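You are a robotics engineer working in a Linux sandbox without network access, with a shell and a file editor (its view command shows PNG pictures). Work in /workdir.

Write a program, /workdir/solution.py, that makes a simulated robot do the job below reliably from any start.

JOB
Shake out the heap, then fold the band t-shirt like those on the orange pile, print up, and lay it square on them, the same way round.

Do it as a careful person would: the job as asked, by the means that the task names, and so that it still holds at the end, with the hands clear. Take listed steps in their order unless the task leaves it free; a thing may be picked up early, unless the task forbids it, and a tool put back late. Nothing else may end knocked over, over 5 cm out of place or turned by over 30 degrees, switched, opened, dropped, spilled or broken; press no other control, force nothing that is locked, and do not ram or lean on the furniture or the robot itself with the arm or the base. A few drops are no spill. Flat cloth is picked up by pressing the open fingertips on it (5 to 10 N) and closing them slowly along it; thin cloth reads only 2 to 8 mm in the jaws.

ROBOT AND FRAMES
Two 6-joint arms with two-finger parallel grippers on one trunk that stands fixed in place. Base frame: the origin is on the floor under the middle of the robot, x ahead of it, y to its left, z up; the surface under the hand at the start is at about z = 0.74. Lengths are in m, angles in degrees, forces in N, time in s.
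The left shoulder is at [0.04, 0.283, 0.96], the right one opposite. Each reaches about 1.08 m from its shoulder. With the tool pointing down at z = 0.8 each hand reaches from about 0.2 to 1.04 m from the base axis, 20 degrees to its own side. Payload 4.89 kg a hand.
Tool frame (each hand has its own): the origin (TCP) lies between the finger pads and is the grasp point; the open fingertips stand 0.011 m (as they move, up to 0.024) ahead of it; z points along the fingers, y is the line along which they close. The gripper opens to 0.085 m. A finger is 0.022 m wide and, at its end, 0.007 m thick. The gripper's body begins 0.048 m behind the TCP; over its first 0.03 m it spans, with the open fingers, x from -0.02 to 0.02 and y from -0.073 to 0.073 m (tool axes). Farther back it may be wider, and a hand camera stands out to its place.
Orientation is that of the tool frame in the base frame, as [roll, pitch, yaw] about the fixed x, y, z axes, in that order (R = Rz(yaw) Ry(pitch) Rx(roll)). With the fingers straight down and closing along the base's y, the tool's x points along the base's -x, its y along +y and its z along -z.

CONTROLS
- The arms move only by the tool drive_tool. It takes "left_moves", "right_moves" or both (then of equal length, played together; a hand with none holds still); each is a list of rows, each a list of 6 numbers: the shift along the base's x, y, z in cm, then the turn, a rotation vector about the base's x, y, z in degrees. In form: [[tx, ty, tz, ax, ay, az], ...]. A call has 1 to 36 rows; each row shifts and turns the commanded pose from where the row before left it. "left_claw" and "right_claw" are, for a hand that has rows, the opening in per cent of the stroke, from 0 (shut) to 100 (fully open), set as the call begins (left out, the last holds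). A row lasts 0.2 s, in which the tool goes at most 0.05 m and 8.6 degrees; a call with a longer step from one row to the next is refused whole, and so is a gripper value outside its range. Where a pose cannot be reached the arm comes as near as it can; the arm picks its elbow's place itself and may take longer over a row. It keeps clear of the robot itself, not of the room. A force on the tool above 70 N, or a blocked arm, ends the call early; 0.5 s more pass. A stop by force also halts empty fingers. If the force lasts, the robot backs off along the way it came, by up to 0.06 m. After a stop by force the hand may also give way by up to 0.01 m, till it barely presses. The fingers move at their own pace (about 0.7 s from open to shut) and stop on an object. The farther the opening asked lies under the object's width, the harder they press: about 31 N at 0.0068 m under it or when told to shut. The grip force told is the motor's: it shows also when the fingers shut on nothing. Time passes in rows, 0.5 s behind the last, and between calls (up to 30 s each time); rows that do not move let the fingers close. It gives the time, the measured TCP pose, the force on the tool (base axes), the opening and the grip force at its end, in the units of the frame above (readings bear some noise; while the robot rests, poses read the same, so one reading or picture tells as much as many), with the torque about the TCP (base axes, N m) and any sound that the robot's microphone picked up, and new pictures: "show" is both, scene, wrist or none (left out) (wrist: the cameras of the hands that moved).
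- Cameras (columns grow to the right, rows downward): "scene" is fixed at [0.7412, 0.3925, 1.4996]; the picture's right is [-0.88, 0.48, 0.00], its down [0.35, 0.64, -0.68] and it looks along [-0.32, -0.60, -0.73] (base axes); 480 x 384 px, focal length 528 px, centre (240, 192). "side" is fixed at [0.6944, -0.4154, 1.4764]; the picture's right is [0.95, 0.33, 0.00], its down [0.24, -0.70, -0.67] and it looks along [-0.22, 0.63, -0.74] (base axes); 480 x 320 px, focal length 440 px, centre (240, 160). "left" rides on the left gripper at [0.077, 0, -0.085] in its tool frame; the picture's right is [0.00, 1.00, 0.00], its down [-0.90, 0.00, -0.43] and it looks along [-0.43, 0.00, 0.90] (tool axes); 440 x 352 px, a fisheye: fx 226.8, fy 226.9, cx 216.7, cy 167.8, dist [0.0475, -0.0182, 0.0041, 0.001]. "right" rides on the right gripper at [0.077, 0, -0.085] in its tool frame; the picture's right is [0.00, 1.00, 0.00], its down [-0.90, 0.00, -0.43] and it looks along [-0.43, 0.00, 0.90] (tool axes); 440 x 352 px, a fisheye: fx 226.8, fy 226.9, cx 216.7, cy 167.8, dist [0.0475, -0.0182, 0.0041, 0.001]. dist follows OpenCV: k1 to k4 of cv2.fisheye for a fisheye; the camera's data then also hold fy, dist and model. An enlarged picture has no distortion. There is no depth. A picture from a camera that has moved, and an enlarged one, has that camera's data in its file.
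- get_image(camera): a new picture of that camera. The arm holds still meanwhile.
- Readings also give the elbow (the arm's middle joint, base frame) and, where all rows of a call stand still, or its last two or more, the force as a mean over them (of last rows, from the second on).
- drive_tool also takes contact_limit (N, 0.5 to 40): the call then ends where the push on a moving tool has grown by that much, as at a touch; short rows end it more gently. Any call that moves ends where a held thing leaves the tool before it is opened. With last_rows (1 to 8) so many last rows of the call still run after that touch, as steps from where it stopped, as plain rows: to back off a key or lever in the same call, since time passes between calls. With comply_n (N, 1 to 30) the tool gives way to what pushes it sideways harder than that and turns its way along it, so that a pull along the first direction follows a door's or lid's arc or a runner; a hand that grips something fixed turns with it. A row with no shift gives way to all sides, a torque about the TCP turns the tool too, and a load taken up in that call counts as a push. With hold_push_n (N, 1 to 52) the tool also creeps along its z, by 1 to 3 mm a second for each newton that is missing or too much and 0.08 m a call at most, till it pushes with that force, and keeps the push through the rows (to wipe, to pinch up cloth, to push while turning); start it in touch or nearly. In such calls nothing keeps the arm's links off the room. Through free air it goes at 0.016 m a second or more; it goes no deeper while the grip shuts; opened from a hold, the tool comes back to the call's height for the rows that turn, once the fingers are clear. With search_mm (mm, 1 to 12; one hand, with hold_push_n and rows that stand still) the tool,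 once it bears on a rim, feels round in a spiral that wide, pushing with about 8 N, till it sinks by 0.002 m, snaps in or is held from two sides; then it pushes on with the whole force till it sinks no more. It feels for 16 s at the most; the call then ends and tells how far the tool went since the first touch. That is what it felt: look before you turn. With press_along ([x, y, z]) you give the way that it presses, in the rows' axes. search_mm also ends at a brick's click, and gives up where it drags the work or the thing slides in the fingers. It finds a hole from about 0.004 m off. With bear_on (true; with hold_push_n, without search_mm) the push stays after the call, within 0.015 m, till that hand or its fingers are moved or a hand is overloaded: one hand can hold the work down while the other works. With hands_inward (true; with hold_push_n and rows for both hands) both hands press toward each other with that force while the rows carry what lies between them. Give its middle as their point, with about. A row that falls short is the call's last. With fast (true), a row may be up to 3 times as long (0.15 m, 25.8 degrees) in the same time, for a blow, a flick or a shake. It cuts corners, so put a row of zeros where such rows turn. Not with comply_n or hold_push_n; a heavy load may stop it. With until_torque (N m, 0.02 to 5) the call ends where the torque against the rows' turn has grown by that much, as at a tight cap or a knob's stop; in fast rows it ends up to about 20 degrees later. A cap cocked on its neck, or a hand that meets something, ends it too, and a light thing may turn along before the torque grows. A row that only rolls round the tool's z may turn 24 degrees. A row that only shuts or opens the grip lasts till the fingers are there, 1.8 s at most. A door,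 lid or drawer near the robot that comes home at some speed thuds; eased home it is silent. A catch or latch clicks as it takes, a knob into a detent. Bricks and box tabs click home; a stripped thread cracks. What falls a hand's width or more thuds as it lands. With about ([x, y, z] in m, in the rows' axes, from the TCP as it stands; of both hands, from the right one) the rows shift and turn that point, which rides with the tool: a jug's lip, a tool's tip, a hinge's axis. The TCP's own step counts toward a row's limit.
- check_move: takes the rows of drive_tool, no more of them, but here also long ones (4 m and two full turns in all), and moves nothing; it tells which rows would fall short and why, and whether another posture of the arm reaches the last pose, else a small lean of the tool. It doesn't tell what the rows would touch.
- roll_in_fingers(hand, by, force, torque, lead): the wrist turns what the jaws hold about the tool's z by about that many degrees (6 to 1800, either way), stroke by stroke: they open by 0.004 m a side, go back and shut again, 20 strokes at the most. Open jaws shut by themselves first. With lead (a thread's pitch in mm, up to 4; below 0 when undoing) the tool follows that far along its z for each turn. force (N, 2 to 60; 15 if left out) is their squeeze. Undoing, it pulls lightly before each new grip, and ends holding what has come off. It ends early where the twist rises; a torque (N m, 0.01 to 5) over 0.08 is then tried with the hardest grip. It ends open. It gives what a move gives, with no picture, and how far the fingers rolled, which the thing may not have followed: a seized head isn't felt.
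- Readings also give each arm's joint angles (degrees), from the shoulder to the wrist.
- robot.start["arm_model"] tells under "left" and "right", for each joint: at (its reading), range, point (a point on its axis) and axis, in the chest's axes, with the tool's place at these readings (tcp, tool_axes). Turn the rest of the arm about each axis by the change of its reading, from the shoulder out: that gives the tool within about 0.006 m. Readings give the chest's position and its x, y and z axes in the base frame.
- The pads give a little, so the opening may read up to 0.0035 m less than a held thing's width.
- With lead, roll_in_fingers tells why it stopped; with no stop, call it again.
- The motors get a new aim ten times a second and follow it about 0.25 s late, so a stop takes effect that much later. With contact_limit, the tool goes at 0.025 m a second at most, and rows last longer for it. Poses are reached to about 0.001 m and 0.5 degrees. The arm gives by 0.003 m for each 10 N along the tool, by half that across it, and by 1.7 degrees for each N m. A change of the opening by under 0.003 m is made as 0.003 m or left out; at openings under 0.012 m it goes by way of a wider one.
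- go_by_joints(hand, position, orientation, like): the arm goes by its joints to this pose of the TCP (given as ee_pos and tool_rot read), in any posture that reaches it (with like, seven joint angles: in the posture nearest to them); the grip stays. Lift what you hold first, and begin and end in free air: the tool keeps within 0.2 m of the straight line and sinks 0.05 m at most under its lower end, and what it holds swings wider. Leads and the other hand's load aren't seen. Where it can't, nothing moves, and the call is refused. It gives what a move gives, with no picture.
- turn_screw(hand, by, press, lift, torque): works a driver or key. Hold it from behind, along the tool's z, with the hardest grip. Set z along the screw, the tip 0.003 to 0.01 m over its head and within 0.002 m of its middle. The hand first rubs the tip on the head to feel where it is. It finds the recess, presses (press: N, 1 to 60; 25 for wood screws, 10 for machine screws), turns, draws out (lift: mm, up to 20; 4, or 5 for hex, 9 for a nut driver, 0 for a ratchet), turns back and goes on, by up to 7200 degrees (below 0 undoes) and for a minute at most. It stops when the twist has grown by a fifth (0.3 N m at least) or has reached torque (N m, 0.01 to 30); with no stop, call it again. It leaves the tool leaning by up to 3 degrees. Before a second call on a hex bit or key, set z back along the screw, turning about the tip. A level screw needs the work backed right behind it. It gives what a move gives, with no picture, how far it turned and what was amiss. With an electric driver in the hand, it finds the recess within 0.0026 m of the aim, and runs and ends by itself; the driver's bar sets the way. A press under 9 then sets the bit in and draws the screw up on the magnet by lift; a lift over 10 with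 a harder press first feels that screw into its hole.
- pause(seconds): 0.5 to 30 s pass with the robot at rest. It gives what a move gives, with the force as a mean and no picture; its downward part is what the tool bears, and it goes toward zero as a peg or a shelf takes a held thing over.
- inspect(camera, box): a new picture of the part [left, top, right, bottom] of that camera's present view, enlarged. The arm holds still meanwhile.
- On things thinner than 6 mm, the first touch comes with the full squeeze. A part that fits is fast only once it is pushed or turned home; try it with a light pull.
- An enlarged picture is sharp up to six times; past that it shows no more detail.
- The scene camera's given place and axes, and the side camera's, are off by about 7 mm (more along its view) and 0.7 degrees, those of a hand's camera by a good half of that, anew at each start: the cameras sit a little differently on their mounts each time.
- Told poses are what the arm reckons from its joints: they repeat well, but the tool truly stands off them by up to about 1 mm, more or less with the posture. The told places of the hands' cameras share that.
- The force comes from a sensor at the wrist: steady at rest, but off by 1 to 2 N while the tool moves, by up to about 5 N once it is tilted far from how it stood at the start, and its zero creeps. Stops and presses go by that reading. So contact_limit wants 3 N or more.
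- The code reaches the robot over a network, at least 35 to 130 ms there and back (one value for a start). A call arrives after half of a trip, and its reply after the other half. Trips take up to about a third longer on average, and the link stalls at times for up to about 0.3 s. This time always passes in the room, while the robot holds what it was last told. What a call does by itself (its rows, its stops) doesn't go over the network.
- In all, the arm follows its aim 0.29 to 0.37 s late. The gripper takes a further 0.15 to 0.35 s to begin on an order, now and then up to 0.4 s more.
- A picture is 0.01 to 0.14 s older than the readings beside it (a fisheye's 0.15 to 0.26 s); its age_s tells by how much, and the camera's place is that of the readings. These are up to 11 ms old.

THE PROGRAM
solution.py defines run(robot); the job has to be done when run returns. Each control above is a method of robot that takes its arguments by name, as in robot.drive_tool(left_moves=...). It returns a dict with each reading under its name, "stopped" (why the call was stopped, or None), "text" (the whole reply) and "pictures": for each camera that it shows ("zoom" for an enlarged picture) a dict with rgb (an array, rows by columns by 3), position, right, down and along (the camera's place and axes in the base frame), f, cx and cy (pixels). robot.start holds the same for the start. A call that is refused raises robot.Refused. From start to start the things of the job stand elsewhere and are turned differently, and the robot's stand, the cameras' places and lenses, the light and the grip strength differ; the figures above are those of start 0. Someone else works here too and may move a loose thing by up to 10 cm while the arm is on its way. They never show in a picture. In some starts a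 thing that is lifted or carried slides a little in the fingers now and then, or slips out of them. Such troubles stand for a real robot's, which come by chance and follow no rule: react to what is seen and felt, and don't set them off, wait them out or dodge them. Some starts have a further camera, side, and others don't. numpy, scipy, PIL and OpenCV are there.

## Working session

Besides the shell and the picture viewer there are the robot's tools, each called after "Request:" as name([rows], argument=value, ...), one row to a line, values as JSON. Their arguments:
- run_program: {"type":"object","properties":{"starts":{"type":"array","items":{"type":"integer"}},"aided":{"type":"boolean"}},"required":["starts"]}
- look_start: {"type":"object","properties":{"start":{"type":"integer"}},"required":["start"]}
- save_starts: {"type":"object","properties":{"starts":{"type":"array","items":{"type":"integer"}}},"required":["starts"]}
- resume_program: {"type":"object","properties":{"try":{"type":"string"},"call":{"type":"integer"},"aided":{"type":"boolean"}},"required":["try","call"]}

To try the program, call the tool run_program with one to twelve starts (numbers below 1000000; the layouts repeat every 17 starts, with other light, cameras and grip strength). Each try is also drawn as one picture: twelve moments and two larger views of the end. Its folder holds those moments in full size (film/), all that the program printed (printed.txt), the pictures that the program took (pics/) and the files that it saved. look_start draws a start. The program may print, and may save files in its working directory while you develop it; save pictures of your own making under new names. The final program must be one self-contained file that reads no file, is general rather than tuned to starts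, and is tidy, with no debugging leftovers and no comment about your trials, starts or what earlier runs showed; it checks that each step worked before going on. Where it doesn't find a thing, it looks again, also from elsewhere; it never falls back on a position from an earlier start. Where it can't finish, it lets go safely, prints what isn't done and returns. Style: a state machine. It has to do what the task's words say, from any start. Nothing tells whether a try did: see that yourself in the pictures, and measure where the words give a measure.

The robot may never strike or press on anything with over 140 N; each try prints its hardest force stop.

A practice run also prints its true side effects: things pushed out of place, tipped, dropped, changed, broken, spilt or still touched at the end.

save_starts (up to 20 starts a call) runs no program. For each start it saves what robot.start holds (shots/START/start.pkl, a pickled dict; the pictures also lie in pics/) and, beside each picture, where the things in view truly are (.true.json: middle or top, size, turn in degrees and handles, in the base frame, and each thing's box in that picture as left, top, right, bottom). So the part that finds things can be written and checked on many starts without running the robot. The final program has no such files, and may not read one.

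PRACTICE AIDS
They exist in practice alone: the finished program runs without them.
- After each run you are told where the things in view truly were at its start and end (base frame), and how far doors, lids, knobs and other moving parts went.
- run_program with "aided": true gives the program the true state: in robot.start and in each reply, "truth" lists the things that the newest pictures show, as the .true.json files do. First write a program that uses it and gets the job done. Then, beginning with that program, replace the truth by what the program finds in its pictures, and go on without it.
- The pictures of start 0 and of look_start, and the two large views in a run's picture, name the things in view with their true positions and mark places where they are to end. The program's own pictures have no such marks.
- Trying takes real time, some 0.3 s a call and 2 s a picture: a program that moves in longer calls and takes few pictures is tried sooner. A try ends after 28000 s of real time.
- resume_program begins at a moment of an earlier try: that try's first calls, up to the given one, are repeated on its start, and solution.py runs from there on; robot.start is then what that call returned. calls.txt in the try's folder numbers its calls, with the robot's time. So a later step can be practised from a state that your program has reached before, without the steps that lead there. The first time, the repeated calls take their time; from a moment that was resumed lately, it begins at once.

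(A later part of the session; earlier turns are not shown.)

View /workdir/dev/m0.png

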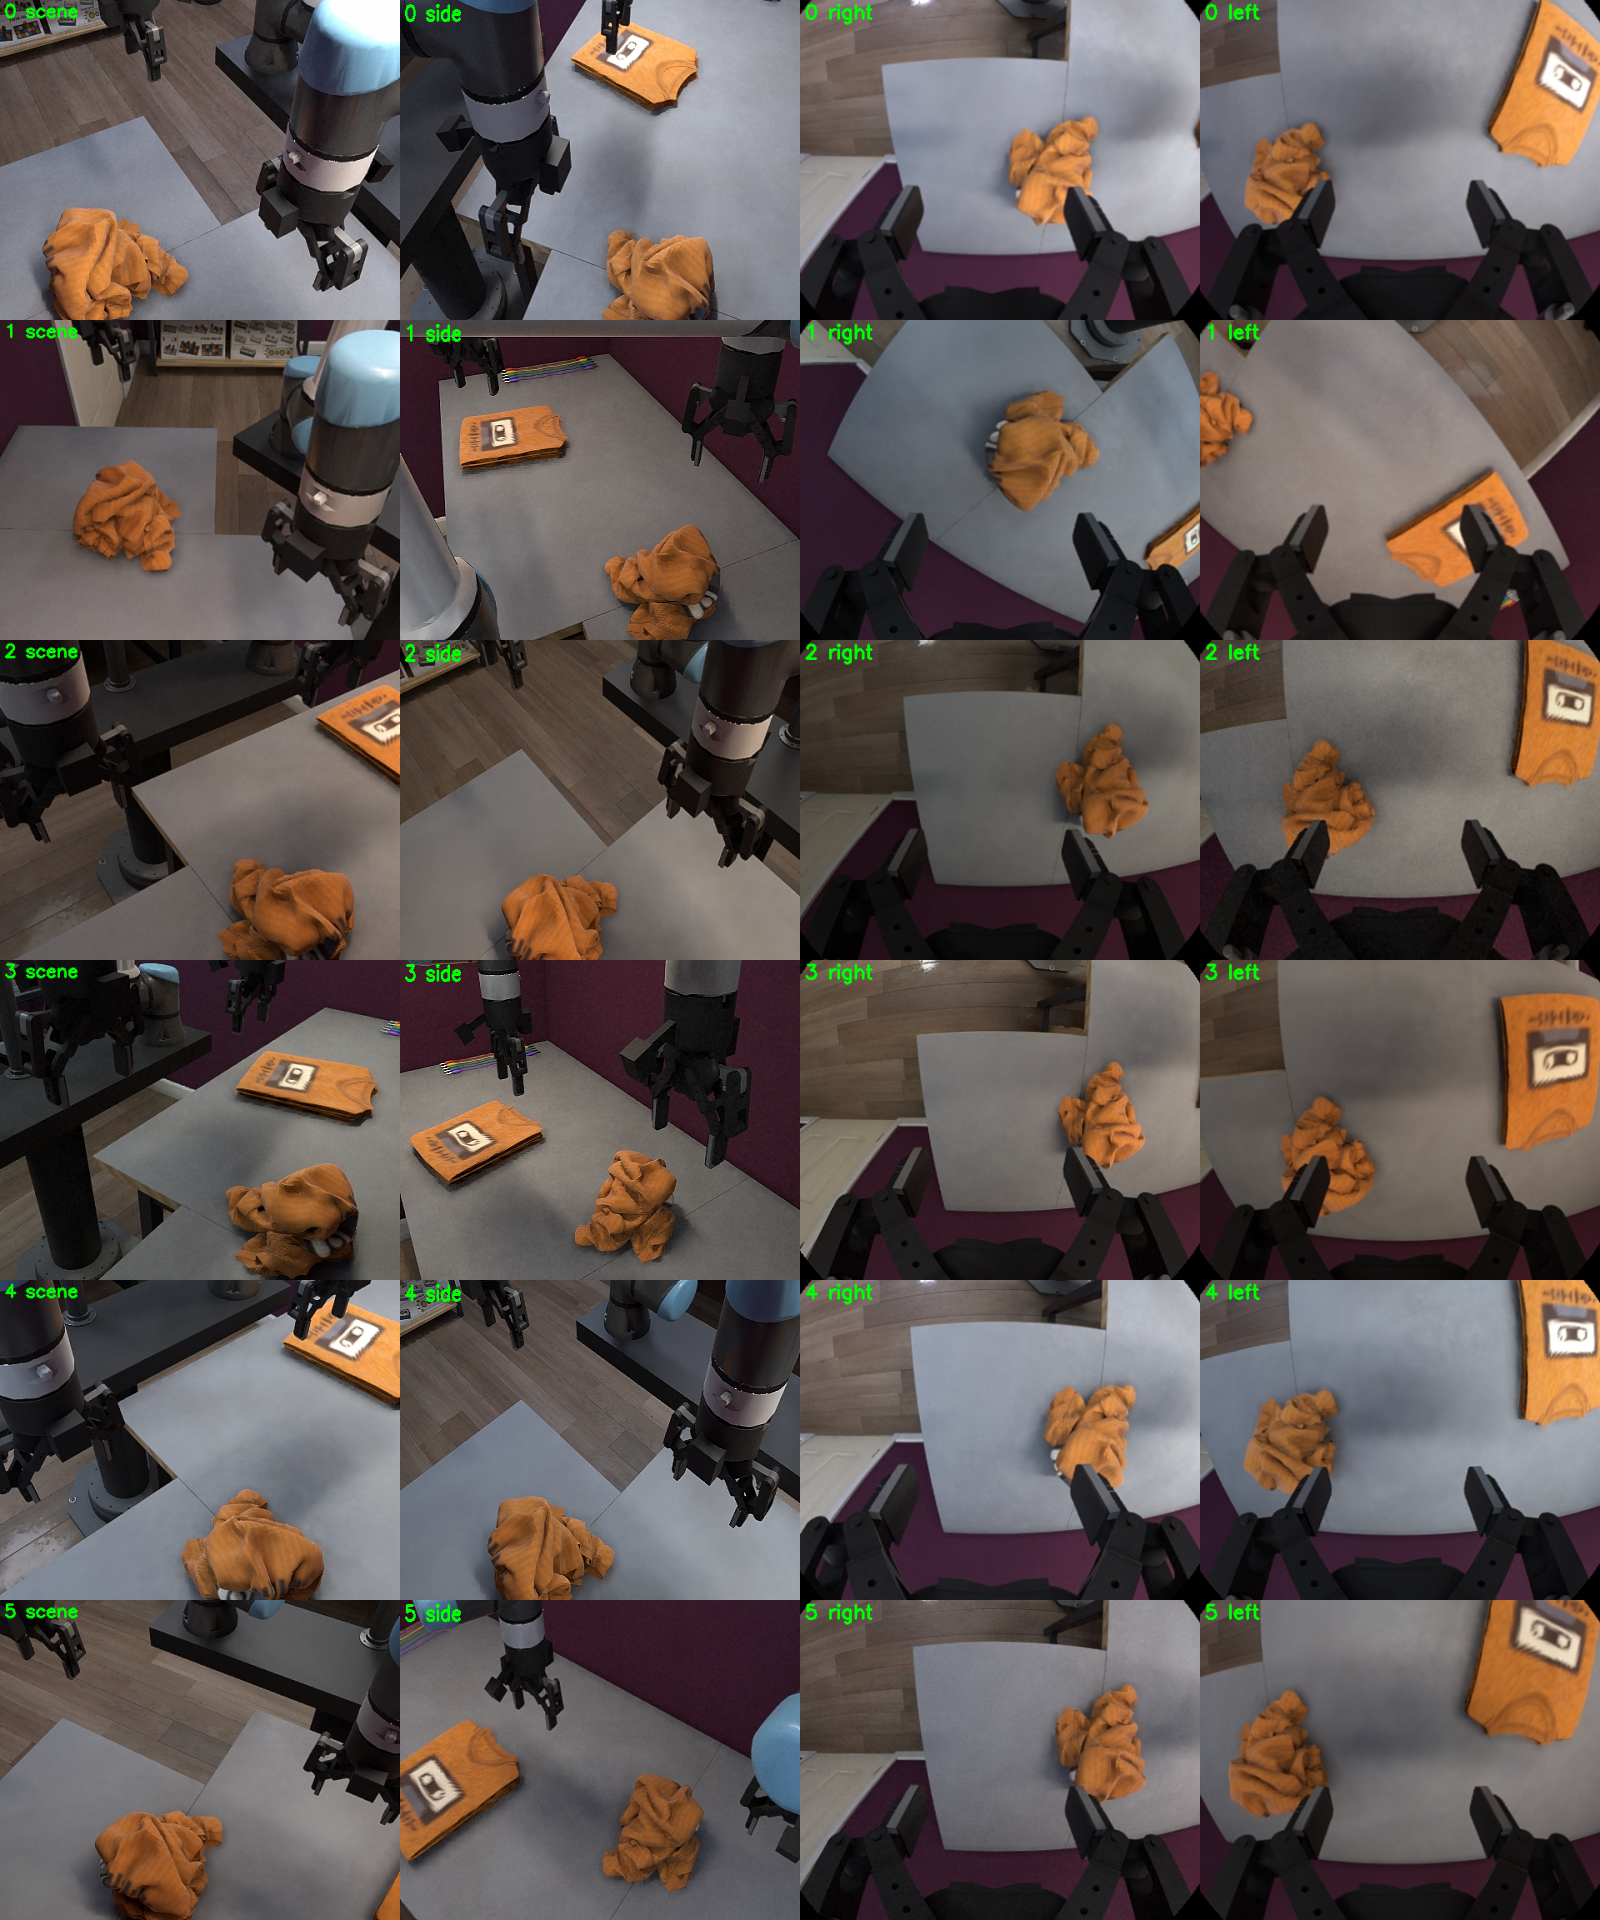

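View /workdir/dev/m1.png

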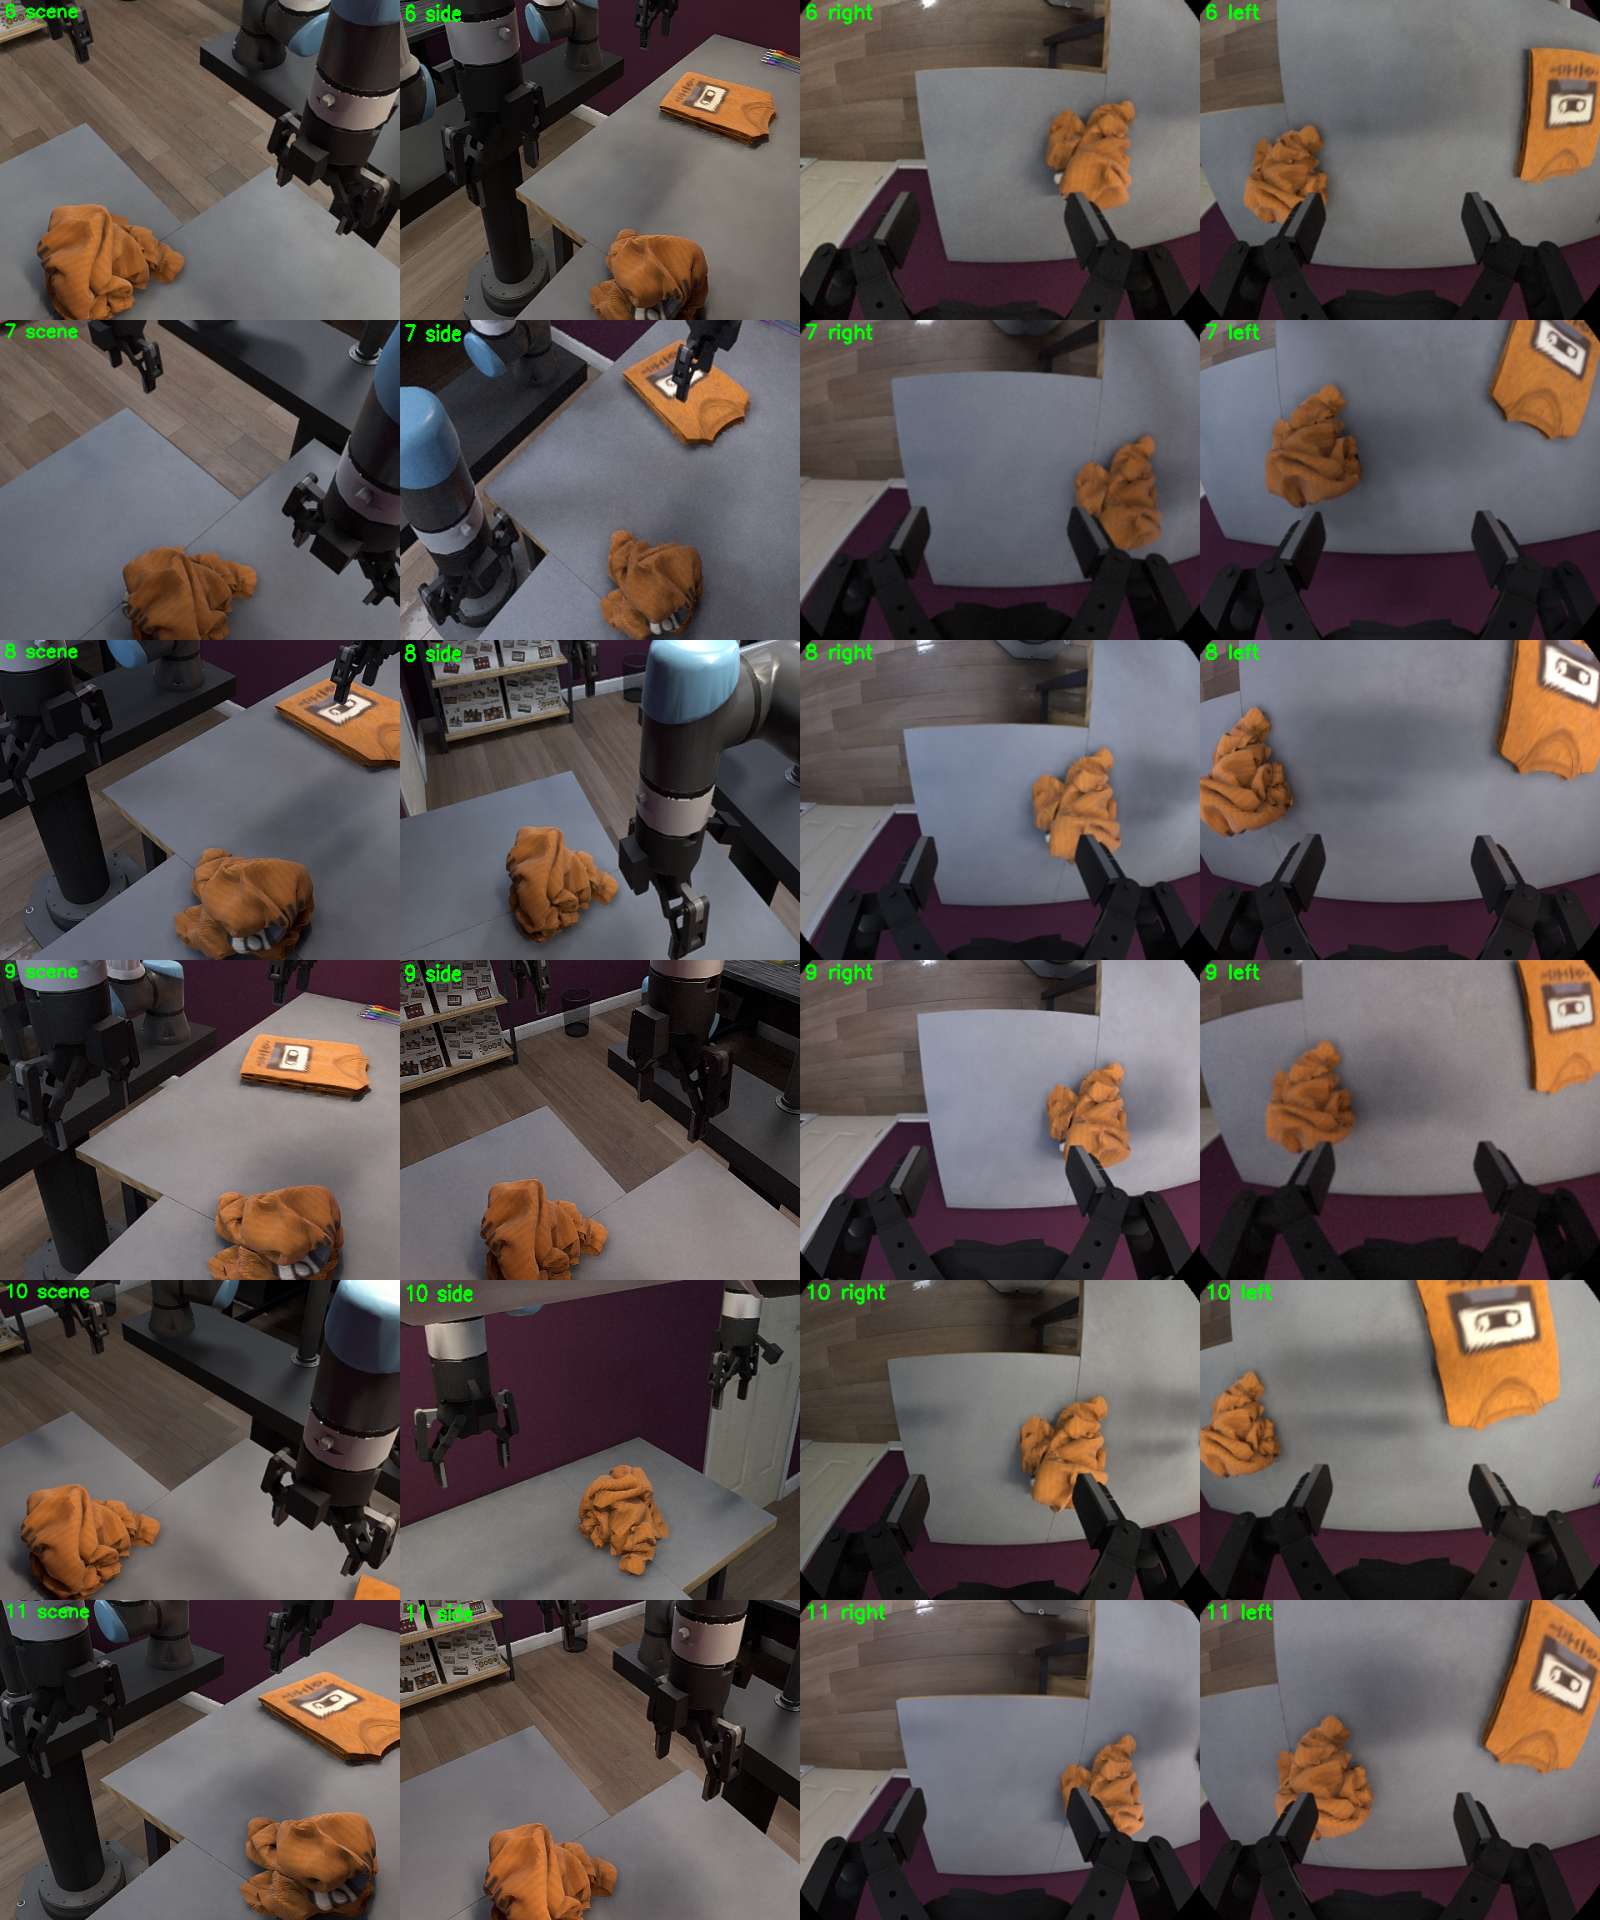

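View /workdir/dev/m2.png

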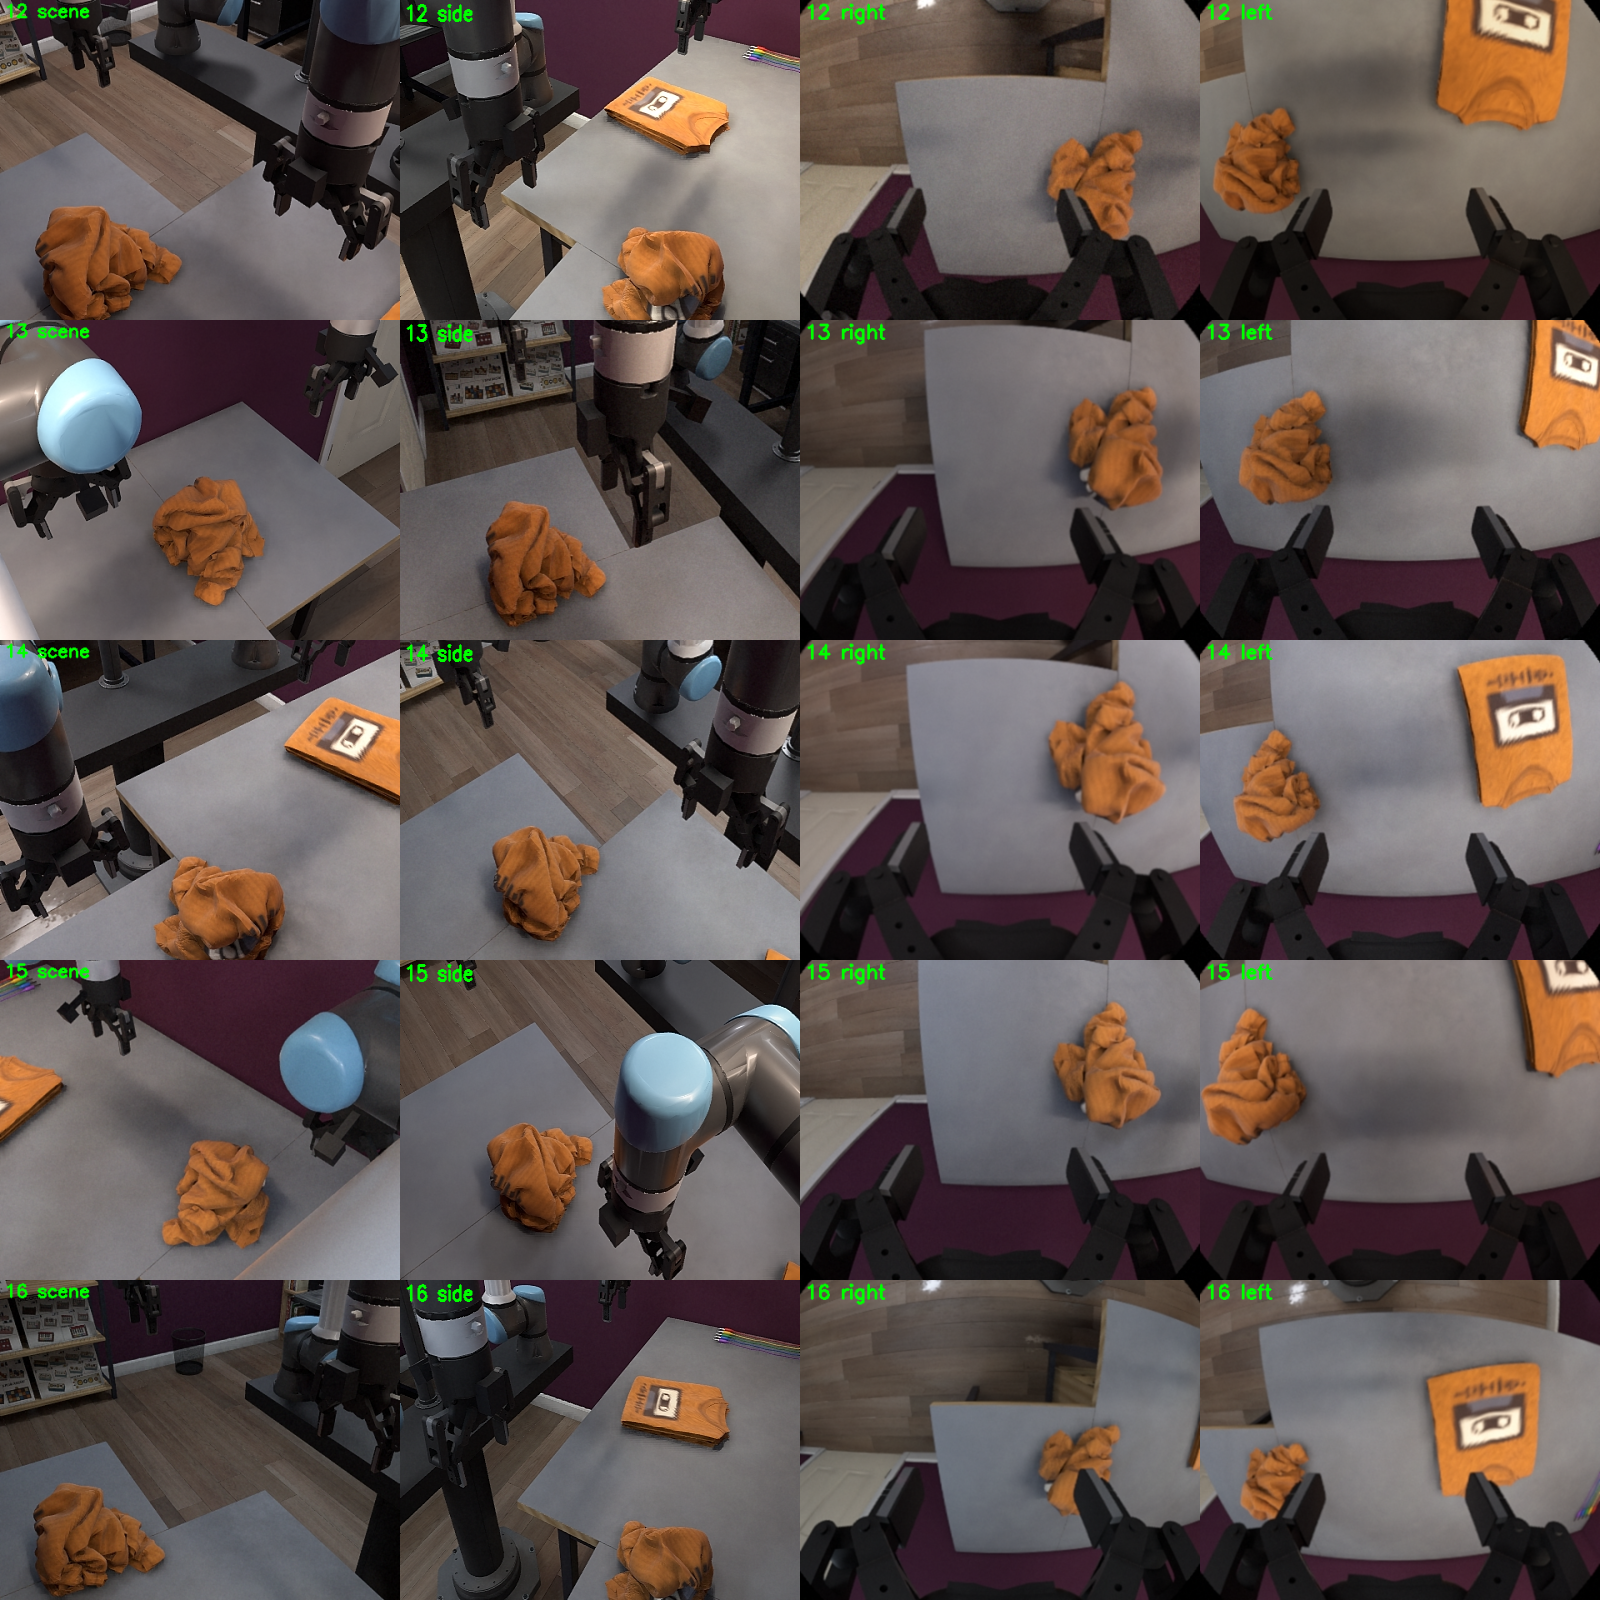

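View /workdir/dev/m0.png

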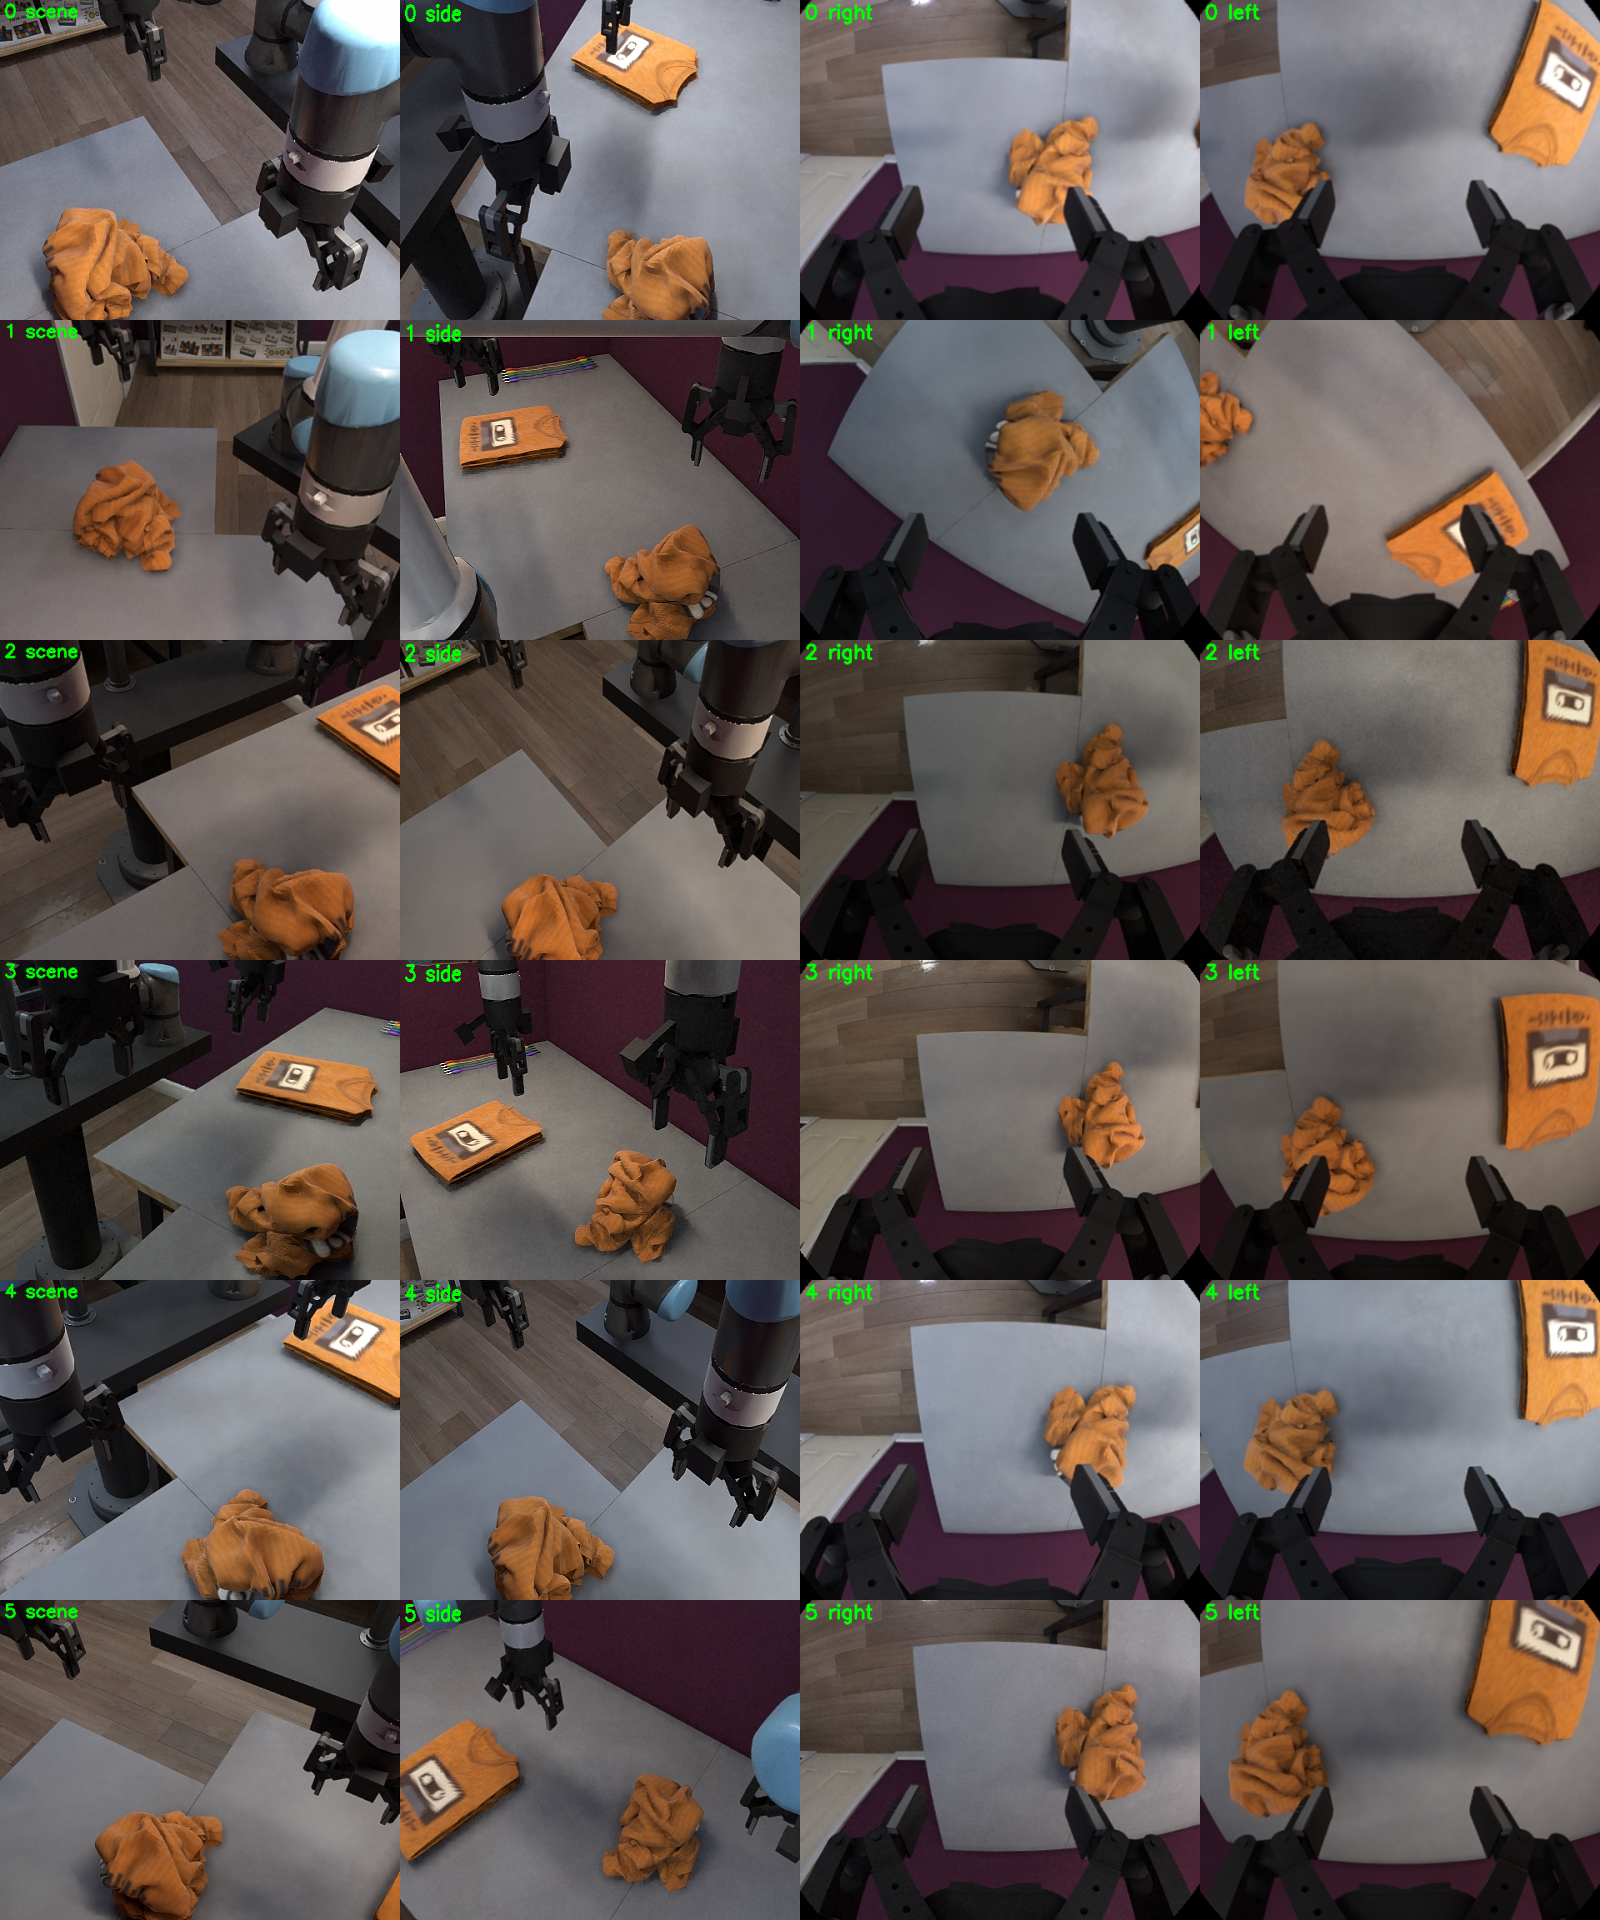

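```bash
cd /workdir; sed -i "s/\[(x\['name'\],x\['centre'\],x\['top_z'\],x\['own_corners'\],x\['neck'\]) for x in t\['things'\]\]/[(x['name'],x.get('centre'),x.get('top_z'),x.get('neck')) for x in t['things']]/; s#dev/m0.png#dev/top.png#" dev/tab.py; python3 dev/tab.py; cat shots/3/pics/000_right.true.json; cat shots/*/pics/*.true.json | grep -o '"name": "[^"]*"' | sort | uniq -c
```

```text
0 [0.5166, 0.2172, 1.068] [0.5269, -0.1905, 1.0865] [-180.0, 0.0, -180.0] [-0.0001, 0.0, 0.9599] [('band t-shirt', [0.707, -0.049, 0.784], 0.884, [0.665, -0.156, 0.744])]
1 [0.5583, -0.0494, 1.0648] [0.4578, -0.6079, 1.0897] [-180.0, 0.0, -180.0] [-0.0002, 0.0001, 0.96] [('band t-shirt', [0.528, -0.536, 0.784], 0.884, [0.413, -0.547, 0.744])]
2 [0.5502, 0.1049, 1.0865] [0.5982, -0.3294, 1.1113] [180.0, 0.0, -180.0] [-0.0001, 0.0001, 0.96] [('band t-shirt', [0.713, -0.058, 0.784], 0.885, [0.729, -0.172, 0.744])]
3 [0.5417, 0.1436, 1.0442] [0.6052, -0.3042, 1.122] [-180.0, 0.0, -180.0] [-0.0, -0.0, 0.9598] [('band t-shirt', [0.765, -0.018, 0.784], 0.885, [0.777, -0.132, 0.744]), ('folded band t-shirt', [0.548, 0.495, 0.769], None, None)]
4 [0.5435, 0.1371, 1.0734] [0.5558, -0.3182, 1.0792] [-180.0, 0.0, -179.9] [0.0001, 0.0001, 0.96] [('band t-shirt', [0.692, -0.106, 0.784], 0.885, [0.634, -0.206, 0.744])]
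5 [0.5968, 0.0835, 1.0371] [0.6106, -0.4172, 1.0749] [180.0, 0.0, 180.0] [-0.0, 0.0001, 0.9601] [('band t-shirt', [0.719, -0.175, 0.784], 0.884, [0.698, -0.288, 0.744]), ('folded band t-shirt', [0.49, 0.363, 0.769], None, None), ('folded band t-shirt', [0.506, 0.363, 0.749], None, None)]
6 [0.5492, 0.1151, 1.0862] [0.6104, -0.375, 1.0767] [180.0, 0.0, -180.0] [0.0002, 0.0, 0.96] [('band t-shirt', [0.741, -0.156, 0.784], 0.884, [0.694, -0.261, 0.744])]
7 [0.625, 0.3316, 1.1086] [0.5439, -0.1388, 1.033] [-180.0, -0.1, -179.9] [-0.0002, 0.0001, 0.9598] [('band t-shirt', [0.706, 0.147, 0.784], 0.885, [0.689, 0.033, 0.744])]
8 [0.6282, 0.3356, 1.0351] [0.5299, -0.1834, 1.083] [180.0, 0.0, 179.9] [0.0, 0.0001, 0.96] [('band t-shirt', [0.696, 0.008, 0.784], 0.885, [0.676, -0.106, 0.744]), ('folded band t-shirt', [0.501, 0.667, 0.769], None, None)]
9 [0.5809, 0.1293, 1.1199] [0.551, -0.3187, 1.0986] [180.0, 0.0, -179.9] [-0.0001, 0.0001, 0.9599] [('band t-shirt', [0.705, -0.084, 0.784], 0.884, [0.684, -0.197, 0.744])]
10 [0.6122, 0.4488, 1.0714] [0.5503, -0.1083, 1.0717] [-179.9, -0.1, -180.0] [-0.0002, 0.0, 0.9601] [('band t-shirt', [0.727, 0.054, 0.784], 0.885, [0.697, -0.057, 0.744]), ('folded band t-shirt', [0.531, 0.651, 0.769], None, None), ('folded band t-shirt', [0.543, 0.66, 0.749], None, None)]
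11 [0.5969, 0.1902, 1.0446] [0.5569, -0.231, 1.0558] [180.0, 0.0, 180.0] [0.0, -0.0, 0.96] [('band t-shirt', [0.778, 0.04, 0.784], 0.884, [0.77, -0.075, 0.744]), ('folded band t-shirt', [0.568, 0.542, 0.769], None, None)]
12 [0.5886, 0.4494, 1.0575] [0.5513, -0.101, 1.0194] [180.0, 0.0, -180.0] [0.0, 0.0002, 0.9601] [('band t-shirt', [0.727, 0.117, 0.784], 0.884, [0.676, 0.014, 0.744]), ('folded band t-shirt', [0.457, 0.669, 0.769], None, None), ('folded band t-shirt', [0.473, 0.668, 0.749], None, None)]
13 [0.5988, 0.2977, 1.0961] [0.6252, -0.2053, 1.0486] [180.0, 0.0, -180.0] [-0.0001, -0.0, 0.96] [('band t-shirt', [0.681, 0.043, 0.784], 0.885, [0.644, -0.066, 0.744])]
14 [0.5506, 0.1028, 1.1057] [0.6501, -0.4228, 1.0374] [180.0, -0.1, -180.0] [0.0001, -0.0, 0.96] [('band t-shirt', [0.68, -0.201, 0.784], 0.884, [0.683, -0.316, 0.744]), ('folded band t-shirt', [0.528, 0.401, 0.769], None, None)]
15 [0.6665, 0.2201, 1.0339] [0.6666, -0.3226, 1.0951] [-180.0, 0.0, -180.0] [0.0001, 0.0, 0.9601] [('band t-shirt', [0.693, -0.076, 0.784], 0.885, [0.709, -0.19, 0.744])]
16 [0.5292, 0.1841, 1.1108] [0.5742, -0.3785, 1.1147] [180.0, 0.0, 180.0] [-0.0, -0.0001, 0.96] [('band t-shirt', [0.825, -0.162, 0.784], 0.885, [0.771, -0.264, 0.744]), ('folded band t-shirt', [0.674, 0.418, 0.769], None, None)]
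{"time_s": 0.0, "things": [{"name": "band t-shirt", "centre": [0.765, -0.018, 0.784], "corners": [[0.604, -0.013, 0.747], [0.739, -0.146, 0.749], [0.859, -0.048, 0.802], [0.798, 0.092, 0.743]], "top_z": 0.885, "own_corners": [[0.722, 0.067, 0.744], [0.787, -0.02, 0.742], [0.616, 0.009, 0.752], [0.795, 0.068, 0.741]], "lies_open": 0.12, "neck": [0.777, -0.132, 0.744], "box": [283, 107, 378, 234]}, {"name": "folded band t-shirt", "centre": [0.548, 0.495, 0.769], "size": [0.286, 0.372, 0.02], "yaw": -77.0, "tilt": 0, "foot_top_z": [0.76, 0.779], "box": [421, 32, 485, 169]}]}     68 "name": "band t-shirt"
     44 "name": "folded band t-shirt"
```

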